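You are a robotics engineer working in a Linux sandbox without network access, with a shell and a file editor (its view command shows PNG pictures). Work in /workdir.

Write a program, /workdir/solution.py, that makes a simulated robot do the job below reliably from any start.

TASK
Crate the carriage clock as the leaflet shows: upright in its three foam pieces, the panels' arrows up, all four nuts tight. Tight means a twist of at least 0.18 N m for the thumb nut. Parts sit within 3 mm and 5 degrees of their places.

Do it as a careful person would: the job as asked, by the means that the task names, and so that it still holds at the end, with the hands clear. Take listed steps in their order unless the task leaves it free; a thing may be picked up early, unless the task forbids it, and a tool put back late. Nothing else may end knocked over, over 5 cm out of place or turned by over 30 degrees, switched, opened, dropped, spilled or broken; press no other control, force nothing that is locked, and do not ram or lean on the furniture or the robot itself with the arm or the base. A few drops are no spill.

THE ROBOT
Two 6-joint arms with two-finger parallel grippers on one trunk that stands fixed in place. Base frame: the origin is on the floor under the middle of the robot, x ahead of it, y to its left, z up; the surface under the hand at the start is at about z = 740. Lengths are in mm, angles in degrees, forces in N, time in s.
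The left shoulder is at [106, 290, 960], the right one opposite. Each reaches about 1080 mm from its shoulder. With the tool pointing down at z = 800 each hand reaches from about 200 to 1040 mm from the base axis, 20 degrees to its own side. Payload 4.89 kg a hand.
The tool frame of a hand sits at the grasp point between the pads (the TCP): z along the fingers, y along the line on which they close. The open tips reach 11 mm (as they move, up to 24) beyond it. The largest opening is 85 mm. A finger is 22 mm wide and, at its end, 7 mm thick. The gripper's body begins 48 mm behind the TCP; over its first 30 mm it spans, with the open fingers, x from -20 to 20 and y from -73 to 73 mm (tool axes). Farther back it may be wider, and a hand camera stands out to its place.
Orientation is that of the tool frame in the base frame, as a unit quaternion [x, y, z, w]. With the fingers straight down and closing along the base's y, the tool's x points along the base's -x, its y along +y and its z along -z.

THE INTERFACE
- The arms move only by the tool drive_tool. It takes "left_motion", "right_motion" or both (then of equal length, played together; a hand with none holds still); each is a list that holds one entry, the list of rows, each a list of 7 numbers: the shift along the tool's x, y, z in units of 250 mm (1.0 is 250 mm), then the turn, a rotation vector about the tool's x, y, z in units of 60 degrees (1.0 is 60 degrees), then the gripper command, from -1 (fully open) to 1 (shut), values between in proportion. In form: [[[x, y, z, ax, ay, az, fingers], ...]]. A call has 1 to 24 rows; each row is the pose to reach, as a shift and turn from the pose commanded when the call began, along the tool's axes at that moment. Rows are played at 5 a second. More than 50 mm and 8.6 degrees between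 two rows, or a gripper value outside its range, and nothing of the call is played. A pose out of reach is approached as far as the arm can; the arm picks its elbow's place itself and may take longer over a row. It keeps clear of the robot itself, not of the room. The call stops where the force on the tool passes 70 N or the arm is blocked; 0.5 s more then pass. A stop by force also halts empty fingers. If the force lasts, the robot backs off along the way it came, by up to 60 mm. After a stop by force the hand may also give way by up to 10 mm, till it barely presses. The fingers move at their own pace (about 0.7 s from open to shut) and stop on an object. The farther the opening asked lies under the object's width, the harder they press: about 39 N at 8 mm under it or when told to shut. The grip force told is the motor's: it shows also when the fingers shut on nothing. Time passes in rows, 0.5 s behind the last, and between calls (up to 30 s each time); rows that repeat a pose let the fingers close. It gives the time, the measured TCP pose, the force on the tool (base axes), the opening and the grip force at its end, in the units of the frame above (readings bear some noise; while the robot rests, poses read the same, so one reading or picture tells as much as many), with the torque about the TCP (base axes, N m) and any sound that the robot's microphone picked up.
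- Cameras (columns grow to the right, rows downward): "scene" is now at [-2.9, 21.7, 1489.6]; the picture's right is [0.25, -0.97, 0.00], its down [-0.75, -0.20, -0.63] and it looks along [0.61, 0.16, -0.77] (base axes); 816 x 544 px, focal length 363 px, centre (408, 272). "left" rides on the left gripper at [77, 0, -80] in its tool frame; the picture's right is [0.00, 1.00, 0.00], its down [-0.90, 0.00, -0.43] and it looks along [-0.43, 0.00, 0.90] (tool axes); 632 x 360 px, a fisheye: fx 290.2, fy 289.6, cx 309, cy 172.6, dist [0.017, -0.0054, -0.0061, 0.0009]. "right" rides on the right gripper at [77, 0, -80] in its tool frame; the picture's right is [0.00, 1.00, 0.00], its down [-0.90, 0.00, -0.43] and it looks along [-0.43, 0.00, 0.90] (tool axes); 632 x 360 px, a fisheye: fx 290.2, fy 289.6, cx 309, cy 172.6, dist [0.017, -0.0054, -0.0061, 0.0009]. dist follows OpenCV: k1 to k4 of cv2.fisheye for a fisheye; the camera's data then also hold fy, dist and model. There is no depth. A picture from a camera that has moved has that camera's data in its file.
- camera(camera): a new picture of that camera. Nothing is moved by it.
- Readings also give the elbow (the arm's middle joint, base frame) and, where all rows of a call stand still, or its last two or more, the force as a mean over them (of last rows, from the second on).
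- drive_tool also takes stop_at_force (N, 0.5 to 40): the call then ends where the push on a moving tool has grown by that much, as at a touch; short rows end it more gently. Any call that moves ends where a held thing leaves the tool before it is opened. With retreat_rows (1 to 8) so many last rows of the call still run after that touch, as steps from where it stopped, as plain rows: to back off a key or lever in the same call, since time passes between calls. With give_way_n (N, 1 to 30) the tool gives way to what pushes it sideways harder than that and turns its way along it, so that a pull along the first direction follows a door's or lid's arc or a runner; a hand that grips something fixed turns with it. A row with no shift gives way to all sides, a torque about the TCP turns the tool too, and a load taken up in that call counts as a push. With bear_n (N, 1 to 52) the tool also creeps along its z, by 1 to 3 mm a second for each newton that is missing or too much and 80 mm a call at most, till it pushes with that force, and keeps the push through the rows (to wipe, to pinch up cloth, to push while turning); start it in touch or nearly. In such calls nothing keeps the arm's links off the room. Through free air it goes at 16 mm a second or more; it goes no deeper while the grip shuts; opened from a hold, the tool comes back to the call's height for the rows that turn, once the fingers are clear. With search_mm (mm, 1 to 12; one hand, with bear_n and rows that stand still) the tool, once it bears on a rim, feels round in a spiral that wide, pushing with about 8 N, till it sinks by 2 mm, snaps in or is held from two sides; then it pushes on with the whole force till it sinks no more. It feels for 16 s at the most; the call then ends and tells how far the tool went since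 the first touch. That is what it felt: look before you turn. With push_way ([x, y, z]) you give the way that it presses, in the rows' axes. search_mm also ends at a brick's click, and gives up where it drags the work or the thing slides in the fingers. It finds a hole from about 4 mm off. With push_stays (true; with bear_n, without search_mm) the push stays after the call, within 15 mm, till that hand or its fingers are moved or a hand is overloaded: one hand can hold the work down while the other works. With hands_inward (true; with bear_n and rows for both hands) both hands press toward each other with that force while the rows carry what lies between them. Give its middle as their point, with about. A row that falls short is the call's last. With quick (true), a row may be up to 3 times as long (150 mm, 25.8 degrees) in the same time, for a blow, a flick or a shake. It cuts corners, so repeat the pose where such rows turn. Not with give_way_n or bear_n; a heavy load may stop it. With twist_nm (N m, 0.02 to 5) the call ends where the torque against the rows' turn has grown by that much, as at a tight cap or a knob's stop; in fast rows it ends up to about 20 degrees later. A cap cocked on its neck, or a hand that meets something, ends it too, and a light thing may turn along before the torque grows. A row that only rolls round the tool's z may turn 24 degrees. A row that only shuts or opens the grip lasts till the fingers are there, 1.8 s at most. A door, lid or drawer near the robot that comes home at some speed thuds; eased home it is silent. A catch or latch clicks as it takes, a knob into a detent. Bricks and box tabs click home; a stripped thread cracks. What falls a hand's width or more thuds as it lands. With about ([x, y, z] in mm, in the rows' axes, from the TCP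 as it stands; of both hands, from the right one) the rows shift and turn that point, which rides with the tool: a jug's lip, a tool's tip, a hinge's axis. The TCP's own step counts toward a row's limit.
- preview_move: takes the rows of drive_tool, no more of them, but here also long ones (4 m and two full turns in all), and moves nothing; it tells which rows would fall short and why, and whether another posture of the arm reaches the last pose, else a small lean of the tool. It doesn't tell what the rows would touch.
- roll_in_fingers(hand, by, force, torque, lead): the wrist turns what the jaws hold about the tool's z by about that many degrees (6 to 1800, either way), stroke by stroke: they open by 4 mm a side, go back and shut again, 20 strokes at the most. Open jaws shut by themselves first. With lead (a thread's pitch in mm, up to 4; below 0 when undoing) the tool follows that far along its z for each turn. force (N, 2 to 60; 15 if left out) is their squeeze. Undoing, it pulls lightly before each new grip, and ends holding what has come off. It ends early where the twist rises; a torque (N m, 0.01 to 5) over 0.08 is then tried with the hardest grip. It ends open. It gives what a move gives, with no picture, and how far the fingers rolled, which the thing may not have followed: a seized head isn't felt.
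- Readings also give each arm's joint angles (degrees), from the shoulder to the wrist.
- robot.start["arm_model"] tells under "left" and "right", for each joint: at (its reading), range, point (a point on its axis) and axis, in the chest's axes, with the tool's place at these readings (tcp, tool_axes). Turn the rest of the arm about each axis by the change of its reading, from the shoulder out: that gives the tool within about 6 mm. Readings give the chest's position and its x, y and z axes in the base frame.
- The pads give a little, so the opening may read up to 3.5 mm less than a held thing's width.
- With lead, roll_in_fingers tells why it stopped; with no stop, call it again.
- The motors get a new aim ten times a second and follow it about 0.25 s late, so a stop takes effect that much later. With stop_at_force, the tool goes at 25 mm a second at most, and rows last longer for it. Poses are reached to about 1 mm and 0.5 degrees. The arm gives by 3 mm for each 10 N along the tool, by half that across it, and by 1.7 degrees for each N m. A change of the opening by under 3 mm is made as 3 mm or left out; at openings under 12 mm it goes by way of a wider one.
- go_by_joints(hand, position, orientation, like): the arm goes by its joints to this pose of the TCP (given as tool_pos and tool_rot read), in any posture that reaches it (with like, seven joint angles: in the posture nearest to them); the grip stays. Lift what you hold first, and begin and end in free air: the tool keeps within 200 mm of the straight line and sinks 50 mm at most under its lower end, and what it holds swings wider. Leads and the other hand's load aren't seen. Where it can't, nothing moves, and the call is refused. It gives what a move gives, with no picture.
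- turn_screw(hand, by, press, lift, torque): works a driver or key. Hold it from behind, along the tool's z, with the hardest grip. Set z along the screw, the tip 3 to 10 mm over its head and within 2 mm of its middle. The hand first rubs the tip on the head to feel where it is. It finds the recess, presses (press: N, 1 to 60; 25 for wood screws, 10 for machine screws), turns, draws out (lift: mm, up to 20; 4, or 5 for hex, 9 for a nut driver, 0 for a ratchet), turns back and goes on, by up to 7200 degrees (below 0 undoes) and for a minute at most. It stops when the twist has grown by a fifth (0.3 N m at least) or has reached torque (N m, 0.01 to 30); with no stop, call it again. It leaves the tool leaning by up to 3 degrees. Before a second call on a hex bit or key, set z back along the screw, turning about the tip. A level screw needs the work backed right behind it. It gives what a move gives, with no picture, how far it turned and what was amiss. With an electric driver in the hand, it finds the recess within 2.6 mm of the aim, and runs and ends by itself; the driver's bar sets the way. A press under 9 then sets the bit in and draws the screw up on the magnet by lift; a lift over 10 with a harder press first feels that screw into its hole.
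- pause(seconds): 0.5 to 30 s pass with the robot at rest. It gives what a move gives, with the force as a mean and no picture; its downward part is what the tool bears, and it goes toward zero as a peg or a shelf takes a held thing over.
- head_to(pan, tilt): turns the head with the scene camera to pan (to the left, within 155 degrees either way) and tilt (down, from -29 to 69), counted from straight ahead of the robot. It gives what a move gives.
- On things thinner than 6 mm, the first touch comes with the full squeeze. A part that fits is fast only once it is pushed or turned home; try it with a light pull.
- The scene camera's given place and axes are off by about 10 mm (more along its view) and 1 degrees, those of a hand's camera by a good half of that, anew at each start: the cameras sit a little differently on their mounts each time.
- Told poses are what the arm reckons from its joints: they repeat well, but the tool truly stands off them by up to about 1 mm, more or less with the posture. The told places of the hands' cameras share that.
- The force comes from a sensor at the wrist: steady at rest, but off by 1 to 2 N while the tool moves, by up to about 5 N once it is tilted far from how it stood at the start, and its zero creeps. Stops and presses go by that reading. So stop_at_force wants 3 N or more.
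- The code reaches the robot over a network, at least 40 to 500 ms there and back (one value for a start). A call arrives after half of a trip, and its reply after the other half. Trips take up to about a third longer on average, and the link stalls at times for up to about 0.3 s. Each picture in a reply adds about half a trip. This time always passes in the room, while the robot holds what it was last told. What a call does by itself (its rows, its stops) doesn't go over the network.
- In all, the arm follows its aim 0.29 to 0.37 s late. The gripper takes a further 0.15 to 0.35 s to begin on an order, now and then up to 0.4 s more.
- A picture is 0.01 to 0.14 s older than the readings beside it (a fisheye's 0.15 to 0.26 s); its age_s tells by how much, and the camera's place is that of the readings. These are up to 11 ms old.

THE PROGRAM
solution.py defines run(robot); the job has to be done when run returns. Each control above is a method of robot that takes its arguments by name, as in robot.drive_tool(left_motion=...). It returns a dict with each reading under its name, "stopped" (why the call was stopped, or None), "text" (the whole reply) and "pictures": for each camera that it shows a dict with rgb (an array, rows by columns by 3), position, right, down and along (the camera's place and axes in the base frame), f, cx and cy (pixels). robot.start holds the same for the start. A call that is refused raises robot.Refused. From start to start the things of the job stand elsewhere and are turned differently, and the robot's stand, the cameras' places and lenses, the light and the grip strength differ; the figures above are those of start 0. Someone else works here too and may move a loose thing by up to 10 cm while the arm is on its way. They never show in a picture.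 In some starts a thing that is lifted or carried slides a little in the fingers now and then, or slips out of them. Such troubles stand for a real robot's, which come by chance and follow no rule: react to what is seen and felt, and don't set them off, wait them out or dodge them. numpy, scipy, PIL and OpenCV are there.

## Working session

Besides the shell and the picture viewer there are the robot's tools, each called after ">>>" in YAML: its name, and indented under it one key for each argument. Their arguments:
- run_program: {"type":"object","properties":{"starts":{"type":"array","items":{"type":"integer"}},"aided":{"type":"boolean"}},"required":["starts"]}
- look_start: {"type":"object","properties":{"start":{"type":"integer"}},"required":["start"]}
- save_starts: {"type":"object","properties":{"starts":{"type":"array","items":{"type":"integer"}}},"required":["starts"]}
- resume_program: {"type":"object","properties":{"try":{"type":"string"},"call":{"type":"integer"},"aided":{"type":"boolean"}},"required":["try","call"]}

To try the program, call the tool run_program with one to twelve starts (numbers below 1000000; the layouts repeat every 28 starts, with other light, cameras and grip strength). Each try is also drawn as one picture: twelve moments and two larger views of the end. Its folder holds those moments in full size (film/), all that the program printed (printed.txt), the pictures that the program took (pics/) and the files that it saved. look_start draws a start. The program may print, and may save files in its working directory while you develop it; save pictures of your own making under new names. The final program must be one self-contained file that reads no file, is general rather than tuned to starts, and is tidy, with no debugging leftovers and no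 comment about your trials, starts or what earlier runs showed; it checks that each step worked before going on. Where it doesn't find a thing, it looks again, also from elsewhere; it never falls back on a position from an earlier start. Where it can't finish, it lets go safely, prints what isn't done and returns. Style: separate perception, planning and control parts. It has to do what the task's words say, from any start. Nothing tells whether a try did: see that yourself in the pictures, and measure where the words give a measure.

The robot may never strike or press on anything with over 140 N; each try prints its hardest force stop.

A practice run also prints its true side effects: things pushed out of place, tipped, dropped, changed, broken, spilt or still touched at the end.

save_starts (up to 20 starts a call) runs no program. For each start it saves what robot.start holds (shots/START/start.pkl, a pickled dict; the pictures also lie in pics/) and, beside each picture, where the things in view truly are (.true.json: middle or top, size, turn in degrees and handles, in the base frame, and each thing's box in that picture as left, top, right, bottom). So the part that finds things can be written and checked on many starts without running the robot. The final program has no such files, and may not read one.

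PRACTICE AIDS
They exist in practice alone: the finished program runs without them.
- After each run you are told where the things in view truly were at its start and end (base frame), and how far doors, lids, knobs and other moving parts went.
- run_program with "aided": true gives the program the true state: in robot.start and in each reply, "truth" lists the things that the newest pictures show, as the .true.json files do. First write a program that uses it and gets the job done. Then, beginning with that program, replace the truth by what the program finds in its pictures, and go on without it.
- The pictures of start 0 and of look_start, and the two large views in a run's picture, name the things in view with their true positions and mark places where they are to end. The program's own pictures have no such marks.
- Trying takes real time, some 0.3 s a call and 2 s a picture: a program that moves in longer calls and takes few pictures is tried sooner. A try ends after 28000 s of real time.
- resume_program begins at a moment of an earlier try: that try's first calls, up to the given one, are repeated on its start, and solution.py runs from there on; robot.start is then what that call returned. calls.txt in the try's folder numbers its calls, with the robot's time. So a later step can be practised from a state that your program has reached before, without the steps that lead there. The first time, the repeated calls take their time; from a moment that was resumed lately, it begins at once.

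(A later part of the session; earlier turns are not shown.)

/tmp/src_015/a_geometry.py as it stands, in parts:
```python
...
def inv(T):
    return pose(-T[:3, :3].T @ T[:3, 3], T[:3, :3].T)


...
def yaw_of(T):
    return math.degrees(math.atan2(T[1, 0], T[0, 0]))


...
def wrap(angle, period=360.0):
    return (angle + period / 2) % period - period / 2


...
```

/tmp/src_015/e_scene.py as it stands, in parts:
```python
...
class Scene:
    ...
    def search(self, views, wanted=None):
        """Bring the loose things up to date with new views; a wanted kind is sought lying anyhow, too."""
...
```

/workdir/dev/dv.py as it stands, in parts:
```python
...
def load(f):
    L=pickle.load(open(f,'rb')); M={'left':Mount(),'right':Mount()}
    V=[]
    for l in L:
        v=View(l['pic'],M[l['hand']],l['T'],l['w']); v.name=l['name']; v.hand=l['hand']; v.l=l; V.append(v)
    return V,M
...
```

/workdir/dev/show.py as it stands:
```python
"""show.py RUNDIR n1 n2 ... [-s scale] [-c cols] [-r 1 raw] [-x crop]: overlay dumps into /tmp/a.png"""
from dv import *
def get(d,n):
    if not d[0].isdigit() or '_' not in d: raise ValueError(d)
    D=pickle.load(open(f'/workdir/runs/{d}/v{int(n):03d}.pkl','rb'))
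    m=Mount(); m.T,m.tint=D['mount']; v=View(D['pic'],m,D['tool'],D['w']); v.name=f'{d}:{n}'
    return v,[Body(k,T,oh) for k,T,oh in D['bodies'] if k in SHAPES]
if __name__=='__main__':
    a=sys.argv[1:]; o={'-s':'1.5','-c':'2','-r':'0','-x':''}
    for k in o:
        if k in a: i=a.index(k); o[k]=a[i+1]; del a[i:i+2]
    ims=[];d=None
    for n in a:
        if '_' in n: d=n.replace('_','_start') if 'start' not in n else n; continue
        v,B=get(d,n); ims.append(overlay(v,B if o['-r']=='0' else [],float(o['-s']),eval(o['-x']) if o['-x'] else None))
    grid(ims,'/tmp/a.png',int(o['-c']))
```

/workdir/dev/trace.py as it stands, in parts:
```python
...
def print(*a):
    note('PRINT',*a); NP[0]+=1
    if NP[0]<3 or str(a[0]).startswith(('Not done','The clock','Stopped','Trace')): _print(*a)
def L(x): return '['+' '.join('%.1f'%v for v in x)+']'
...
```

View /tmp/b.png

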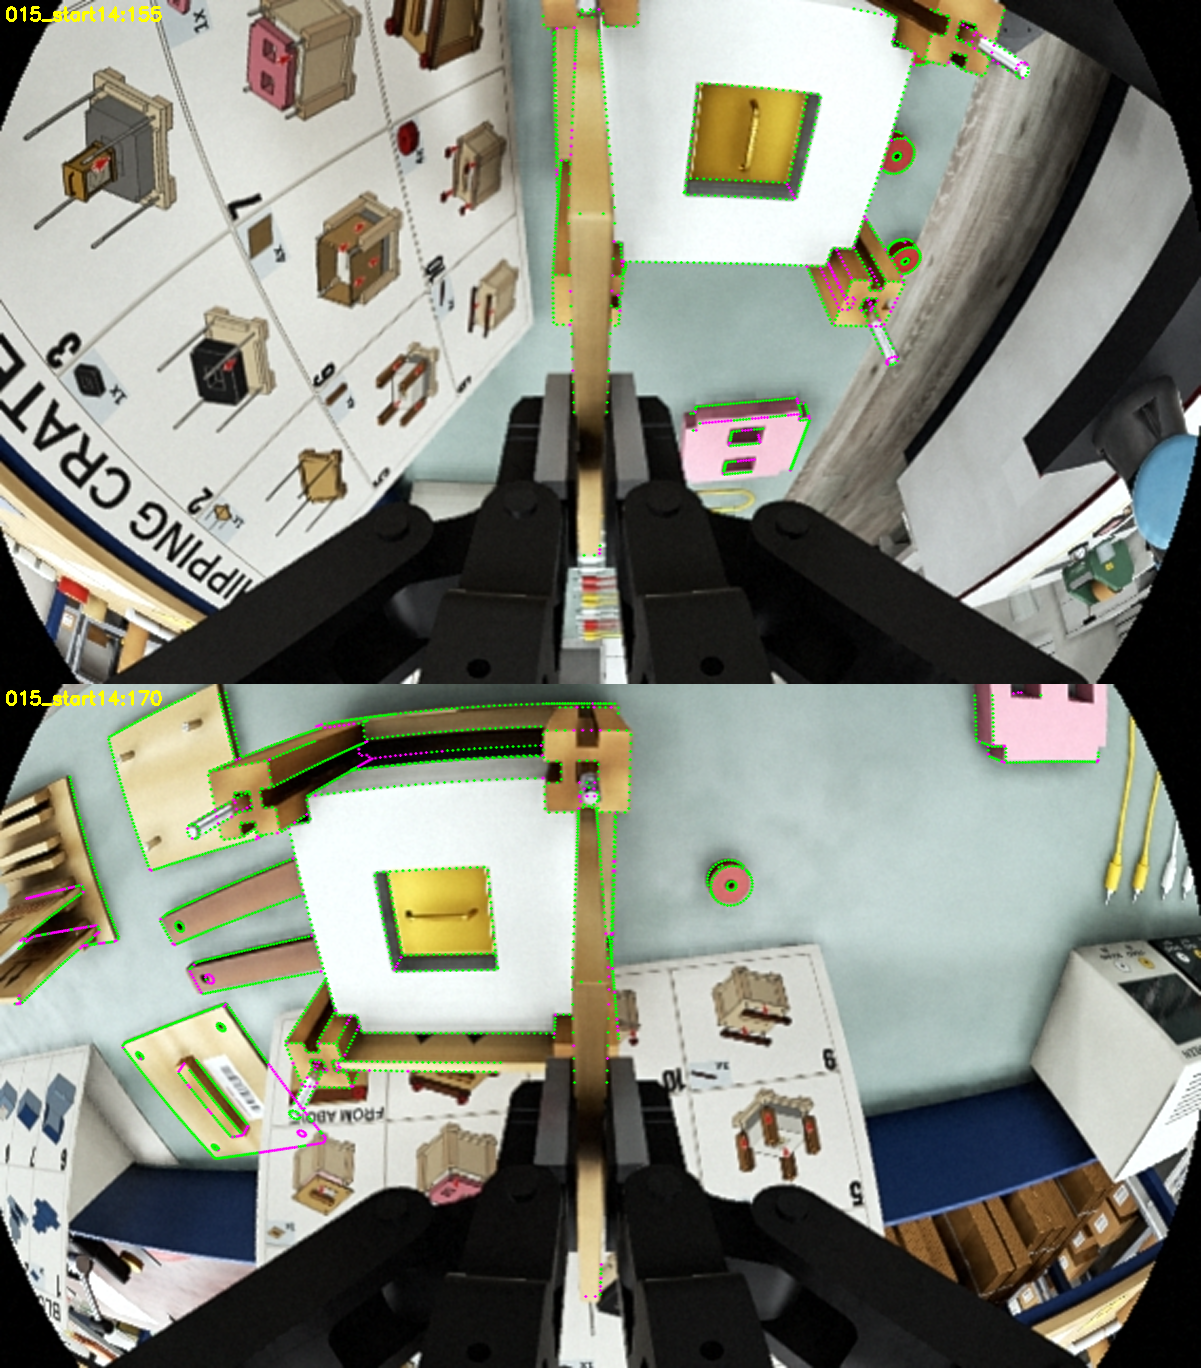

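```bash
cd /workdir; cat > dev/touches.py <<'E'
"""touches.py RUN kind: first touch of each insertion attempt"""
from dv import *
import re,glob
run,kind=sys.argv[1:3]
def vec(s): return np.array([float(x) for x in re.split('[ ,]+',s.strip())])
for d in sorted(glob.glob(f'/workdir/runs/{run}_start*'),key=lambda d:int(d.split('start')[1])):
    lines=open(d+'/log.txt').read().split('\n'); slot=None; view=None; prev=None; fresh=False
    for i,l in enumerate(lines):
        if l.startswith('====='): slot=l.split()[1:3]
        if l.startswith('== plan'): lean=re.search('lean (\S+)',l).group(1); side=l.split()[3][0]
        if l.startswith('  view'): view=int(l.split()[1]); fresh=True
        m=re.search(r'F\[([^]]*)\].* M \[([^]]*)\]',l)
        if m:
            F,M=vec(m.group(1)),vec(m.group(2))
            if slot and slot[1]==kind and fresh and lines[i+1].startswith('  height'):
                D=pickle.load(open(f'{d}/v{view:03d}.pkl','rb')); B=D['bodies']; L=D['tool']@[T for k,T,oh in B if oh][0]
                h=float(lines[i+1].split()[1]); dF,dM=F-prev[0],M-prev[1]
                dM=dM+np.cross((D['tool']-L)[:3,3]/1000,dF)
                s='%s slot %s v%d %s lean %3s h %5.1f dF %s dM %s'%(d.split('start')[1],slot[0],view,side,lean,h,np.round(L[:3,:3].T@dF,1),np.round(L[:3,:3].T@dM,2))
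                if kind=='panel':
                    base=[T for k,T,oh in B if k=='base'][0]
                    posts=[inv(L)@T for k,T,oh in B if k=='post']; posts=sorted(sorted(posts,key=lambda T:abs(T[1,3]))[:2],key=lambda T:T[0,3])
                    s+=' posts '+' | '.join('x%+.1f y%+.1f a%+.0f'%(abs(T[0,3])-68,T[1,3],wrap(yaw_of(T),90)) for T in posts)
                print(s); fresh=False
            prev=F,M
E
dev/py dev/touches.py 015 panel | sed -e 's/  */ /g'
```

```text
0 slot 7 v89 l lean 0 h 104.8 dF [ 0.8 -0.2 0.4] dM [-0.03 -0.01 0.03] posts x+7.8 y-0.3 a+1 | x-8.4 y+0.5 a-2
0 slot 7 v92 l lean 0 h 97.0 dF [-0.9 0.4 0.4] dM [-0.07 -0.17 0. ] posts x-0.8 y-1.0 a-3 | x-0.1 y-1.5 a-1
0 slot 7 v96 l lean 0 h 95.3 dF [-0.1 0.5 0.2] dM [-0.09 0.07 -0.01] posts x-1.2 y-2.5 a-5 | x+0.3 y-4.2 a-8
0 slot 7 v106 l lean 0 h 83.0 dF [-0.4 0.3 0.9] dM [-0.08 -0.02 0.04] posts x+65.5 y+1.5 a-11 | x-61.8 y-2.9 a-11
0 slot 7 v130 l lean 0 h 110.6 dF [-0.7 -0.1 0.8] dM [ 0.05 -0.21 -0.01] posts x+0.6 y+1.9 a-10 | x+2.1 y-2.7 a-11
0 slot 8 v136 l lean 0 h -2.1 dF [ 1.1 -0.7 0.5] dM [-0. 0.18 -0.03] posts x+1.0 y+3.2 a-10 | x-0.1 y-0.3 a-9
0 slot 9 v143 r lean 0 h 8.7 dF [0. 0.4 1. ] dM [-0.09 -0.07 0.02] posts x+0.7 y-1.8 a+2 | x+1.1 y+0.2 a+8
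0 slot 9 v145 r lean 0 h 9.0 dF [ 0.4 -0.1 1. ] dM [-0.05 0.11 -0.02] posts x+1.1 y+0.6 a-1 | x-0.4 y+0.1 a-0
0 slot 9 v149 r lean 0 h 119.4 dF [-0.1 -0.7 1.4] dM [0.12 0.12 0. ] posts x+0.2 y-0.5 a+1 | x+1.1 y-0.9 a-0
0 slot 9 v175 r lean 0 h 113.7 dF [-0.7 -0.4 -1.3] dM [ 0.1 -0.09 0.01] posts x+3.1 y-3.9 a+10 | x-1.3 y+2.3 a+12
0 slot 9 v185 r lean 0 h 100.2 dF [ 0.1 -1.5 0.2] dM [-0. 0.06 0.11] posts x+7.8 y-1.9 a+9 | x-5.4 y+1.5 a+11
0 slot 9 v189 r lean 0 h 60.3 dF [ 0.1 -0.1 0.2] dM [ 0.01 -0.05 0.01] posts x+8.7 y-0.6 a+11 | x-9.0 y+3.8 a+11
0 slot 9 v192 r lean 0 h 64.0 dF [ 0.9 -0.5 0.8] dM [ 0.13 0.16 -0.01] posts x+2.7 y-0.9 a+9 | x-0.2 y+2.1 a+9
1 slot 7 v97 r lean 0 h 111.3 dF [ 1.3 -0.1 -0.2] dM [ 0.1 0.05 -0.02] posts x+3.4 y-0.0 a-0 | x-3.9 y+0.4 a+0
1 slot 7 v100 r lean 0 h 104.8 dF [-0.7 -2.1 -0.1] dM [ 0.54 -0.22 -0.04] posts x+1.7 y+0.7 a-3 | x+0.3 y+0.3 a+0
1 slot 7 v104 r lean 0 h 58.0 dF [ 1. -0.9 1.1] dM [0.16 0.26 0.02] posts x+3.2 y+0.4 a-2 | x-0.7 y-0.1 a-0
1 slot 7 v108 r lean 0 h 21.1 dF [-0.3 0.1 0.4] dM [-0.07 -0. 0.03] posts x-0.7 y-1.5 a-1 | x+1.8 y-4.8 a-1
3 slot 7 v85 l lean 0 h -1.5 dF [-0.8 0. 3.4] dM [ 0. -0.18 -0.01] posts x+1.2 y-0.8 a-1 | x+0.1 y-1.3 a-0
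3 slot 8 v94 l lean 0 h 109.6 dF [0.3 0.4 0.2] dM [-0.08 0.04 -0.01] posts x+1.7 y+0.2 a+0 | x-1.5 y+0.1 a-0
3 slot 8 v98 l lean 0 h 110.1 dF [-0.4 0.2 0.4] dM [-0.04 -0.04 0.01] posts x+1.3 y-0.1 a+0 | x+0.7 y-0.9 a-1
3 slot 8 v102 l lean 0 h 111.3 dF [-0.3 0.1 0.9] dM [ 0.03 -0.05 -0.04] posts x+5.6 y-0.3 a+0 | x-3.1 y-0.6 a-1
3 slot 8 v106 l lean 0 h 102.5 dF [0. 0.2 0.2] dM [-0.02 0.04 0.02] posts x+7.9 y+1.5 a+3 | x-5.5 y-0.0 a+0
3 slot 8 v115 r lean 0 h 110.0 dF [0.4 0.6 0.5] dM [-0.16 0.1 -0.01] posts x+0.8 y+1.0 a-4 | x+0.8 y+1.7 a+9
3 slot 8 v117 r lean 0 h 109.8 dF [0.7 0.2 0.7] dM [-0.03 0.19 0.01] posts x+0.9 y+1.2 a-5 | x+0.2 y+4.1 a+22
3 slot 8 v119 r lean 0 h 109.1 dF [-0.4 -0.2 0.6] dM [ 0.06 -0.09 0. ] posts x+1.5 y+1.7 a-4 | x-0.6 y+6.7 a+30
3 slot 8 v121 r lean 0 h 111.1 dF [0.1 0.1 0.8] dM [-0.02 0.05 -0. ] posts x-0.4 y+0.7 a-4 | x+1.2 y+5.8 a+31
3 slot 8 v126 r lean -10 h 105.3 dF [-0.4 -0.3 -0.1] dM [ 0.06 -0.08 -0.01] posts x+0.4 y-6.5 a+30 | x+0.1 y-1.3 a-4
3 slot 8 v136 r lean -10 h 78.3 dF [0.1 0.1 0.1] dM [-0.03 0.02 -0. ] posts x-0.3 y-5.5 a+29 | x+1.6 y-1.0 a-2
3 slot 8 v140 r lean -10 h 75.5 dF [-0. -0.4 1.2] dM [ 0.1 -0.03 -0.02] posts x+27.9 y+92.5 a-12 | x-67.7 y-7.6 a+45
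3 slot 8 v142 r lean -10 h 73.3 dF [-0.8 0.6 0.2] dM [-0.03 -0.1 0. ] posts x+27.3 y+92.3 a-10 | x-66.4 y-8.0 a-45
6 slot 7 v95 r lean -10 h -0.3 dF [0.6 0. 1. ] dM [-0.05 0.17 0.01] posts x-0.3 y+1.6 a+1 | x-0.1 y+1.3 a-1
6 slot 8 v101 r lean 0 h -0.7 dF [-0. -0.3 1.1] dM [ 0.1 0.04 -0.01] posts x-0.2 y-0.2 a-1 | x+2.0 y-0.8 a-2
6 slot 9 v107 r lean 0 h 0.2 dF [-0.5 -0.2 1.4] dM [ 0.05 -0.14 0. ] posts x+0.3 y-0.3 a-1 | x-0.5 y-0.7 a-1
6 slot 10 v113 r lean 0 h -2.8 dF [-0.4 1. 0.4] dM [-0.25 -0.11 0.01] posts x+1.4 y+0.2 a-1 | x-0.7 y-0.3 a-1
9 slot 7 v78 r lean 0 h -3.1 dF [ 0.1 -0.4 0.5] dM [0.09 0.02 0. ] posts x+0.2 y+1.1 a+2 | x+1.7 y+1.4 a+2
9 slot 8 v84 r lean 0 h 108.2 dF [0.5 0.2 1.5] dM [-0.05 0.17 0. ] posts x-0.1 y-0.8 a-1 | x+0.6 y+0.0 a-1
9 slot 8 v88 r lean 0 h 116.5 dF [ 1.7 0.4 -2.2] dM [-0. 0.01 -0.05] posts x+30.8 y-1.0 a-3 | x-32.4 y-4.5 a-3
9 slot 8 v92 r lean 0 h 82.5 dF [0.1 0.5 1.4] dM [-0.04 0.01 -0.02] posts x+5.2 y+0.5 a+3 | x-3.9 y-0.9 a-6
9 slot 8 v96 r lean 0 h 84.5 dF [ 0.3 -0.3 1.2] dM [0.07 0.01 0. ] posts x+4.2 y+0.4 a+7 | x-1.9 y-0.9 a-6
9 slot 8 v101 r lean 0 h -2.1 dF [ 0.1 -0.5 0.8] dM [ 0.15 -0.06 0.01] posts x+4.2 y-2.4 a+9 | x-2.7 y-1.3 a-5
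9 slot 9 v107 r lean 0 h -1.3 dF [0.9 0.2 3.4] dM [-0.01 0.27 0.03] posts x+1.2 y+1.4 a-7 | x-0.9 y+1.2 a+8
9 slot 10 v115 r lean 0 h 114.0 dF [-0.2 0.3 0.4] dM [-0.02 -0.09 -0.02] posts x+4.5 y+0.7 a-2 | x-3.1 y-0.1 a-5
12 slot 7 v84 r lean 0 h -0.3 dF [0.2 0.2 0.7] dM [-0.07 -0.01 0.01] posts x+1.6 y-0.6 a+1 | x-0.7 y-0.8 a+0
12 slot 8 v92 r lean 0 h 104.0 dF [-0. -0.5 0.6] dM [0.15 0. 0. ] posts x+0.3 y+0.2 a+0 | x+0.8 y+0.9 a-1
12 slot 9 v100 r lean 0 h 99.2 dF [0.7 0.4 1.4] dM [-0.09 0.14 0.01] posts x+0.5 y-1.3 a+5 | x-0.4 y-0.4 a+1
12 slot 10 v106 r lean 0 h -0.0 dF [ 0.4 -0. 1.1] dM [ 0. 0.09 -0.01] posts x+0.1 y+0.1 a-2 | x-0.3 y+0.5 a-0
13 slot 7 v92 l lean 0 h 110.8 dF [-0.2 -0.1 1.3] dM [ 0.1 -0.07 0.01] posts x-0.8 y+0.2 a-2 | x+0.8 y-0.8 a-6
13 slot 7 v95 l lean 0 h 119.7 dF [-0.2 0.9 1. ] dM [-0.19 -0.01 0.04] posts x+0.1 y+2.4 a-5 | x+0.3 y-2.1 a-9
13 slot 7 v99 l lean 0 h 81.5 dF [-1.8 -0.2 0.8] dM [ 0.03 -0.27 0. ] posts x-4.3 y-2.3 a-1 | x+6.1 y-2.9 a-8
13 slot 7 v102 l lean 0 h 49.0 dF [-2. 0.5 -0.2] dM [-0.04 -0.13 0. ] posts x+2.9 y-0.2 a+2 | x+0.2 y-0.5 a-3
13 slot 8 v110 l lean 0 h 104.8 dF [-2.7 -0.7 0.3] dM [-0. 0.01 0.08] posts x+6.0 y-1.1 a-2 | x-5.3 y-3.0 a-6
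13 slot 8 v126 l lean 0 h 106.6 dF [0.2 0.9 1.4] dM [-0.23 0.12 0. ] posts x+0.2 y+1.9 a-7 | x+0.5 y-0.2 a-5
13 slot 8 v128 l lean 0 h 3.8 dF [ 0.6 -0.8 0.1] dM [0.14 0.11 0.05] posts x+0.8 y+0.9 a-8 | x+1.7 y+0.1 a+3
13 slot 9 v142 r lean 0 h 110.0 dF [-0.1 -0.1 1.1] dM [ 0.04 -0.02 -0.04] posts x+1.1 y+1.2 a-7 | x+1.7 y+1.3 a+8
13 slot 9 v144 r lean 0 h 56.9 dF [-0.3 0.9 -6.1] dM [-0.05 -0.42 0.07] posts x+0.3 y+1.4 a-8 | x+1.6 y+0.5 a+7
13 slot 10 v150 r lean 0 h 117.4 dF [-1.3 -0.1 -1.6] dM [ 0.05 -0.14 -0.03] posts x+4.3 y+1.9 a-7 | x+1.5 y+0.9 a+0
13 slot 10 v179 r lean 0 h 0.5 dF [-0.7 0.8 -0. ] dM [-0.09 -0.11 0.05] posts x-0.1 y-1.4 a+8 | x+1.5 y+1.7 a+9
14 slot 7 v155 r lean -20 h 109.7 dF [-1. 0.1 1.7] dM [-0. -0.29 0. ] posts x-0.1 y-0.2 a-2 | x-1.0 y-1.0 a+2
14 slot 7 v164 r lean -20 h 10.1 dF [-0.7 -0.5 0.2] dM [ 0.13 -0.14 -0.04] posts x+2.8 y+1.2 a-2 | x-2.6 y+0.4 a+3
14 slot 8 v170 r lean -10 h 108.7 dF [ 0.2 -0.1 2.5] dM [ 0.02 -0. -0. ] posts x+0.7 y+1.5 a-1 | x+0.1 y+0.3 a-0
14 slot 8 v173 r lean -10 h 110.2 dF [0.1 0. 0.3] dM [-0.02 0.04 0. ] posts x+1.3 y-0.9 a+3 | x+0.3 y-2.0 a-8
14 slot 8 v186 r lean -10 h 110.4 dF [-0.6 0. 1. ] dM [-0. -0.19 0.02] posts x+0.9 y+2.2 a-5 | x+1.3 y+3.4 a+10
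14 slot 8 v190 r lean -10 h 108.9 dF [0.3 0.3 2.3] dM [-0.07 0.18 -0.02] posts x+1.7 y+1.1 a-7 | x+1.0 y+4.8 a+6
14 slot 8 v204 r lean -10 h 111.6 dF [-0.1 -0.5 1.2] dM [0.14 0.01 0.01] posts x-0.6 y+0.7 a-8 | x+3.0 y+1.0 a+6
14 slot 8 v206 r lean -10 h 110.5 dF [ 1.2 -0.3 0.5] dM [0.06 0.28 0.03] posts x+1.5 y+2.5 a-9 | x+0.5 y+0.5 a-0
14 slot 8 v208 r lean -10 h 111.1 dF [ 0.1 -0.2 1.4] dM [0.09 0.07 0.03] posts x+1.4 y+1.7 a-8 | x-0.2 y-0.3 a-4
14 slot 8 v212 r lean -10 h 111.5 dF [0.2 0.4 0.9] dM [-0.07 0.04 -0.04] posts x-0.6 y+1.6 a-9 | x+1.3 y-0.4 a-3
17 slot 7 v79 r lean 0 h 0.6 dF [0.7 1. 0.9] dM [-0.21 0.17 -0.01] posts x+0.5 y-2.1 a-1 | x-0.4 y-1.5 a-0
17 slot 8 v87 r lean 0 h 106.4 dF [-1.9 -0.2 -0.7] dM [ 0.15 -0.05 -0.05] posts x+15.7 y+2.3 a-2 | x-17.1 y+0.9 a+1
17 slot 8 v89 r lean 0 h 80.6 dF [ 0.7 0.4 -0.7] dM [-0.06 0.04 -0.03] posts x+0.9 y+1.0 a-7 | x+1.5 y+1.9 a+6
17 slot 9 v95 r lean 0 h -0.6 dF [1.3 0.3 0.6] dM [0.11 0.36 0.05] posts x+0.3 y-0.7 a-0 | x+1.2 y+1.1 a+8
17 slot 10 v101 r lean 0 h 0.6 dF [ 0.4 -0.3 1.8] dM [ 0.14 0.17 -0.02] posts x+1.0 y+1.0 a-5 | x-1.5 y+0.1 a-2
22 slot 7 v77 r lean 0 h 0.2 dF [0.2 0.5 0.7] dM [-0.06 -0.07 -0.03] posts x+0.1 y-1.2 a+1 | x+0.6 y-0.3 a+2
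22 slot 8 v84 r lean 0 h 1.6 dF [0.2 0.1 1. ] dM [-0.01 -0.01 0.01] posts x+0.9 y-0.3 a-1 | x-0.1 y-0.4 a+1
22 slot 9 v91 r lean 0 h 0.8 dF [-1. -0.6 1.7] dM [-0.04 -0.32 0.06] posts x-1.0 y+0.7 a+2 | x-0.2 y+0.5 a+1
22 slot 10 v97 r lean 0 h 1.2 dF [ 0.3 0.4 -0.3] dM [-0.03 0.05 -0.04] posts x+1.8 y-0.1 a-1 | x-0.6 y-1.0 a-1
24 slot 7 v84 r lean 0 h 0.2 dF [-0.2 0.2 0.8] dM [-0.03 -0.06 0.01] posts x+0.5 y-0.3 a+1 | x-1.5 y+0.6 a+1
24 slot 8 v92 r lean 0 h 0.9 dF [ 0.3 -0.1 0.7] dM [-0.01 0.08 0.02] posts x-3.2 y-0.4 a-1 | x+2.1 y+0.1 a+2
24 slot 9 v98 r lean 0 h 0.5 dF [0.8 0.1 0.5] dM [-0.03 0.17 0.01] posts x+0.5 y-0.5 a+0 | x+0.3 y-0.5 a-0
24 slot 10 v104 r lean 0 h 0.4 dF [ 0.4 -0.2 0.5] dM [ 0.09 0.08 -0.01] posts x-0.3 y-0.1 a-1 | x+0.5 y-0.4 a-1/workdir/dev/touches.py:10: SyntaxWarning: invalid escape sequence '\S'
  if l.startswith('== plan'): lean=re.search('lean (\S+)',l).group(1); side=l.split()[3][0]
```

```bash
cd /workdir; f(){ W=130 dev/lg 015 $1 "$2" | grep -E "^  (load|off|height|track|short|view|crate)|^==" | head -$3; }; f 0 "===== 7" 29; f 17 "===== 8" 30; f 1 "===== 7" 26
```

```text
===== 7 panel call 207 t 500.0 real 755
== plan panel left slot [ 423 -211  800] tilt 0 lean 0 heading 82 open 22 22 cost 9.96
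  view 82 l
  crate [0.76] 1024 [ 0.18  0.22  0.44 -0.01  0.02  0.18]
  view 83 l
  track panel [0.85] [ 0.57 -0.02 -0.09  0.3  -0.02 -0.09]
  view 84 l
  track panel [0.83] [ 0.07  0.19 -0.12  0.04 -0.01  0.07]
  short [ 0.21 -0.73  0.24]
  view 85 l
  load panel [0.67 0.72] [-0.44 -0.02 -1.31 -0.02 -0.23  0.11]
  view 86 l
  load panel [0.7 0.69] [-0.06  0.02 -0.   -0.    0.    0.  ]
  crate [0.8] 1046 [ 0.24  0.44  0.39  0.03 -0.06 -0.04]
  off 1.02 [ -0.67   0.22 -46.91]
  view 87 l
  load panel [0.69 0.66] [-0.  0. -0.  0. -0.  0.]
  crate [0.8] 1013 [-0.13  0.11  0.24  0.03 -0.04 -0.25]
  off 1.46 [-0.52 -0.21 -0.27]
  view 88 l
  load panel [0.71 0.72] [-0.65 -0.26  2.25 -0.    0.18 -0.12]
  crate [0.84] 1033 [ 0.25 -0.14  0.16  0.   -0.06  0.01]
  off 1.43 [ 0.89 -0.24  2.78]
  view 89 l
  load panel [0.75 0.77] [-0.62 -0.06  0.98  0.01 -2.52 -0.12]
  crate [0.81] 956 [ 0.12  0.48  0.44  0.01 -0.06  0.04]
  off 3.7 [-1.06 -0.45  0.87]
  height 104.83
  height 98.43
===== 8 panel call 202 t 482.4 real 735
== plan panel right slot [ 566 -349  800] tilt 0 lean 0 heading 84 open 22 22 cost 6.51
  view 81 r
  track panel [0.8] [ 0.27 -0.12 -0.08  0.29  0.09 -0.11]
  view 82 r
  track panel [0.74] [ 0.5   0.1  -0.11 -0.03  0.06 -0.06]
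  short [ 0.01 -0.52 -0.63]
  view 83 r
  load panel [0.66 0.64 0.37 0.61 0.49] [-0.04 -0.04 -0.    0.    0.   -0.  ]
  view 84 r
  load panel [0.64 0.62 0.47 0.43 0.55] [-0.07 -0.01 -0.    0.    0.    0.  ]
  crate [0.74] 1025 [-0.21 -1.45  0.58 -0.08 -0.02  0.37]
  off 1.98 [ -1.37  -0.33 -46.71]
  view 85 r
  load panel [0.63 0.63 0.49 0.54 0.5] [-0.05 -0.01 -0.    0.   -0.    0.  ]
  crate [0.72] 1136 [-0.18  1.    0.22  0.    0.01  0.07]
  off 1.56 [ 1.2  -0.31 -0.53]
  view 86 r
  load panel [0.64 0.59 0.48 0.56 0.54] [-0.04 -0.   -0.    0.   -0.    0.  ]
  crate [0.73] 989 [ 0.   -0.94  0.51 -0.08  0.    0.16]
  off 1.38 [-0.93 -0.49  0.64]
  view 87 r
  load panel [0.61 0.59 0.68 0.55 0.56] [-1.04 -0.09  5.19  0.03 -4.85 -0.27]
  crate [0.75] 1029 [ 0.21 -0.46  0.4  -0.05 -0.03 -0.  ]
  off 5.78 [-0.49  0.51  5.46]
  height 106.44
  height 98.24
  height 89.54
  height 80.84
  view 88 r
===== 7 panel call 260 t 475.2 real 759
== plan panel right slot [ 425 -299  800] tilt 1 lean 0 heading 91 open 22 22 cost 7.02
  view 91 r
  track panel [0.84] [-0.04  0.07 -0.11 -0.15 -0.14 -0.08]
  view 92 r
  track panel [0.68 0.67 0.65] [-0.18 -0.17 -0.4  -0.01 -0.06 -0.14]
  short [-0.28  0.12 -0.31]
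  view 93 r
  load panel [0.62 0.64 0.61 0.56 0.61] [-0.87 -0.19  1.76 -0.02  0.11 -0.16]
  view 94 r
  load panel [0.42 0.61 0.54 0.55 0.55] [ 1.45  0.39  1.88 -0.11 -0.24  0.23]
  crate [0.77] 971 [-0.03 -1.36 -0.25 -0.01 -0.01 -0.1 ]
  off 3.04 [ -1.94  -1.37 -44.82]
  view 95 r
  load panel [0.64 0.72] [-0.14  0.06  1.45  0.04  1.46  0.25]
  crate [0.77] 990 [-0.53  0.2   0.21 -0.01  0.03  0.  ]
  off 2.14 [0.15 0.88 1.3 ]
  view 96 r
  load panel [0.72 0.75] [ 0.17  0.03 -0.46  0.06  0.64  0.05]
  crate [0.78] 955 [ 0.51 -0.12  0.23  0.02  0.03 -0.06]
  off 1.48 [-0.01 -0.56 -0.1 ]
  view 97 r
  load panel [0.72 0.73] [ 0.47  0.08 -1.33 -0.05  1.08  0.1 ]
  crate [0.78] 961 [0.05 0.17 0.48 0.03 0.   0.07]
  off 1.3 [ 0.11 -0.32 -0.95]
  height 111.35
```

```bash
cd /workdir; sed -i "s/re.search('lean/re.search(r'lean/" dev/touches.py; for k in cradle clock collar post pad top bar nut; do echo "$k: $(dev/py dev/touches.py 015 $k | awk '{for(i=1;i<=NF;i++) if($i=="h") h=$(i+1); if($1!=p) printf " |%s:",$1; p=$1; printf " %.0f",h}')"; done; W=165 dev/lg 015 5 "===== 3" | grep -v "^  view" | sed -e 's/ e\[.*//' | head -50
```

```text
cradle:  0 |1: -0 |3: -0 |5: -0 |6: -0 |9: -0 |12: -0 |13: 0 |14: -0 |17: 0 |22: -0 |24: -0
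clock:  0 |1: -0 |3: -0 |5: -0 |6: 18 19 18 -2 |9: -0 |12: -0 |13: 1 |14: -0 |17: -1 |22: -0 |24: 0
collar:  -0 |1: 0 |3: 0 |5: -0 |6: 0 |9: 0 |12: -0 |13: -0 |14: 0 |17: 0 |22: 1 |24: 0
post:  1 33 0 0 |1: 1 1 -0 -2 |3: 63 91 0 105 |5: 87 117 88 54 88 125 147 147 146 147 147 146 147 147 |6: 64 77 64 70 |9: 85 87 1 0 |12: 0 0 -0 80 |13: 82 0 0 31 79 |14: 53 80 104 26 |17: 3 66 1 42 |22: 0 0 88 88 |24: -1 -0 -0 -0
pad:  |6: -1 |12: -1 |13: 15 -0 |17: 15 2 |22: 14 15 14 16 14 2 |24: 13 -0
top:  |6: 1 |12: 1 |13: 7 38 38 38 38 38 38 38 38 38 38 38 38 38 38 38 37 37 38 36 38 36 36 40 |17: 1 |22: 1 |24: 2
bar:  |6: -1 1 |12: -0 1 |17: -0 1 |22: 0 1 |24: -0 0
nut:  |6: 14 13 5 5 |12: 4 4 16 5 |17: 5 10 5 12 |22: 11 4 14 6 |24: 16 16 16 5
===== 3 post call 93 t 197.0 real 417
== plan post left slot [517 -19 803] tilt 0 lean 0 heading 92 open 48 48 cost 2.62
   #94 drive l  4 t 200.0 [574.7 196.0 946.1] F[-0.2 0.1 -0.7] w 47.7 0.1  
   #95 drive l  14 t 203.6 [545.8 85.1 953.3] F[0.0 0.6 -0.1] w 47.7 0.3  
   #96 drive l  14 t 207.1 [518.5 -19.7 957.9] F[-0.5 0.6 0.3] w 47.7 0.1  
  track post [0.86] [-0.86  0.95 -0.56  0.07  0.01 -0.  ]
   #98 drive l saf=4.0 2 t 210.3 [518.6 -18.6 905.1] F[0.1 0.2 0.2] w 47.7 0.0  
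  track post [0.85] [-0.04 -0.08  0.23  0.04 -0.01  0.02]
   #100 drive l saf=4.0 9 t 213.7 [519.0 -19.0 862.6] F[-0.1 0.7 0.3] w 47.7 0.0  
  short [ 0.29 -0.26  0.27]
   #101 drive l  2 t 215.4 [519.0 -19.0 862.7] F[-0.1 0.5 0.5] w 30.0 28.6  
   #102 drive l saf=3.9000000000000004 4 t 220.9 [518.7 -18.8 979.5] F[-0.2 0.6 -0.8] w 30.0 28.5  
  load post [0.8 0.87] [-0.87 -0.22  0.38 -0.44  0.15 -0.04]
   #104 drive l  5 t 223.0 [518.9 -19.7 1042.3] F[-0.3 0.6 -0.8] w 30.0 28.3  
   #105 drive l  16 t 227.0 [575.7 264.1 1049.3] F[-0.2 0.2 -0.9] w 30.0 29.1  
   #106 drive l  5 t 228.7 [641.6 264.3 1049.2] F[-0.3 0.2 -0.6] w 30.0 29.1  
  load post [0.86 0.82] [ 0.01  0.04 -0.   -0.    0.    0.  ]
  crate [0.84] 569 [ 1.69 -0.37  0.09  0.03 -0.1   0.12]
  off 1.82 [ -0.2   -1.37 -11.39]
   #108 drive l saf=5 2 t 230.4 [641.8 263.3 1037.5] F[0.6 0.8 -0.5] w 30.0 28.9  
  load post [0.86 0.83] [-0.02  0.01 -0.   -0.    0.    0.  ]
  crate [0.85] 537 [-0.33  0.25 -0.15  0.01 -0.03 -0.1 ]
  off 0.46 [ 0.01 -0.34  0.13]
   #110 drive l saf=4 19 t 235.7 [641.9 262.8 967.9] F[-0.1 0.8 -0.9] w 30.0 28.9 r10 (left hand): TOUCH  
  height 87.27
   #111 drive l bear_n=8.0 search_mm=2 2 t 239.8 [641.8 263.5 954.4] F[-0.4 1.1 5.5] w 30.0 28.4 r2 (left hand): it sank and bears again or is held from two sides {'
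   #112 drive l saf=6 9 t 240.9 [641.7 263.6 954.7] F[0.0 0.6 1.9] w 30.0 28.9 r1 (left hand): TOUCH  
  height 74.07
   #113 drive l bear_n=8.0 search_mm=3 2 t 244.2 [642.2 263.9 946.5] F[0.6 0.4 0.8] w 30.0 28.9 r2 (left hand): it sank and bears again or is held from two sides {'t
   #114 drive l saf=6 9 t 245.3 [642.2 264.1 947.2] F[0.7 0.9 0.5] w 30.0 28.9 r1 (left hand): TOUCH  
  height 66.57
   #115 drive l bear_n=8.0 search_mm=4 2 t 248.3 [641.2 264.0 940.1] F[0.4 1.4 6.2] w 30.0 29.3 r2 (left hand): it sank and bears again or is held from two sides {'t
   #116 drive l saf=6 9 t 249.7 [641.4 264.1 937.5] F[0.4 0.2 1.3] w 30.0 28.5 r1 (left hand): TOUCH  
  height 56.87
   #117 drive l bear_n=8.0 search_mm=5 2 t 252.3 [641.0 263.1 932.0] F[0.1 0.2 2.9] w 30.0 28.8 r2 (left hand): it sank and bears again or is held from two sides {'t
   #118 drive l saf=12 3 t 257.7 [640.8 263.2 1047.3] F[0.2 0.2 -0.6] w 30.0 29.1  
   #119 drive l  5 t 259.5 [642.1 262.7 1048.5] F[-0.6 0.2 -0.4] w 30.0 28.7  
  load post [0.43 0.54 0.46 0.44 0.49] [-0.93  0.38 -0.53  0.85  0.09 -0.32]
  crate [0.81] 520 [-0.91  0.87 -0.08 -0.05 -0.1  -0.3 ]
  off 1.57 [  0.14   0.62 -11.48]
   #121 drive l saf=5 2 t 261.3 [641.8 263.4 1037.4] F[0.0 0.3 -0.6] w 30.0 28.9  
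  load post [0.52 0.52 0.42 0.45 0.43] [ 0.21  0.02  0.    0.    0.   -0.  ]
  crate [0.85] 503 [ 0.56 -0.57 -0.26 -0.02 -0.07  0.25]
  off 0.83 [-0.31 -0.45 -0.48]
   #123 drive l saf=4 19 t 265.5 [642.0 263.1 997.3] F[0.0 0.2 0.6] w 30.0 28.5 r9 (left hand): TOUCH  
  height 117.38
   #124 drive l bear_n=8.0 search_mm=2 2 t 276.1 [641.6 264.9 924.0] F[0.4 0.9 0.5] w 30.0 29.2 r2 (left hand): it sank and bears again or is held from two sides {'t
   #125 drive l saf=6 8 t 277.2 [641.5 265.0 924.1] F[-0.9 1.7 7.8] w 30.4 28.8 r1 (left hand): TOUCH  
  height 44.18
   #126 drive l bear_n=8.0 search_mm=3 2 t 281.5 [641.4 265.2 916.0] F[-1.0 1.5 7.8] w 31.9 27.7 r2 (left hand): it sank and bears again or is held from two sides {'
```

```bash
cd /workdir; grep -A1 -E "#(108|119|121) " runs/015_start5/log.txt | grep view; W=165 dev/lg 015 5 "#126 " | grep -E "view|PRINT|load|height|==" | head -24;  dev/py dev/show.py 015_5 $(grep -A1 -E "#(108|119) " runs/015_start5/log.txt | grep view | awk '{print $2}') -s 1.9 -c 1
```

```text
  view 48 l
  view 49 l
  view 50 l
  height 38.08
  height 36.48
  view 51 l
  load post [0.17 0.3 0.15 0.16 0.21] [-7.35  1.37  1.14 -1.15  3.36  0.44]
PRINT post: the post left the fingers
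  view 52 l
  view 53 l
  view 54 l
  view 55 l
  view 56 l
  view 57 l
== plan post left slot [440  12 803] tilt 0 lean 0 heading 84 open 48 48 cost 2.7
  view 58 l
  view 59 l
  view 60 l
  load post [0.83 0.84] [-0.72  0.01 -0.22  0.06  0.5  -0.15]
  view 61 l
  load post [0.85 0.83] [-0.05  0.05  0.   -0.   -0.    0.  ]
  view 62 l
  load post [0.86 0.83] [0.02 0.   0.   0.   0.   0.  ]
  height 87.6
  height 65.9
  height 55.6
  height 41.7
```

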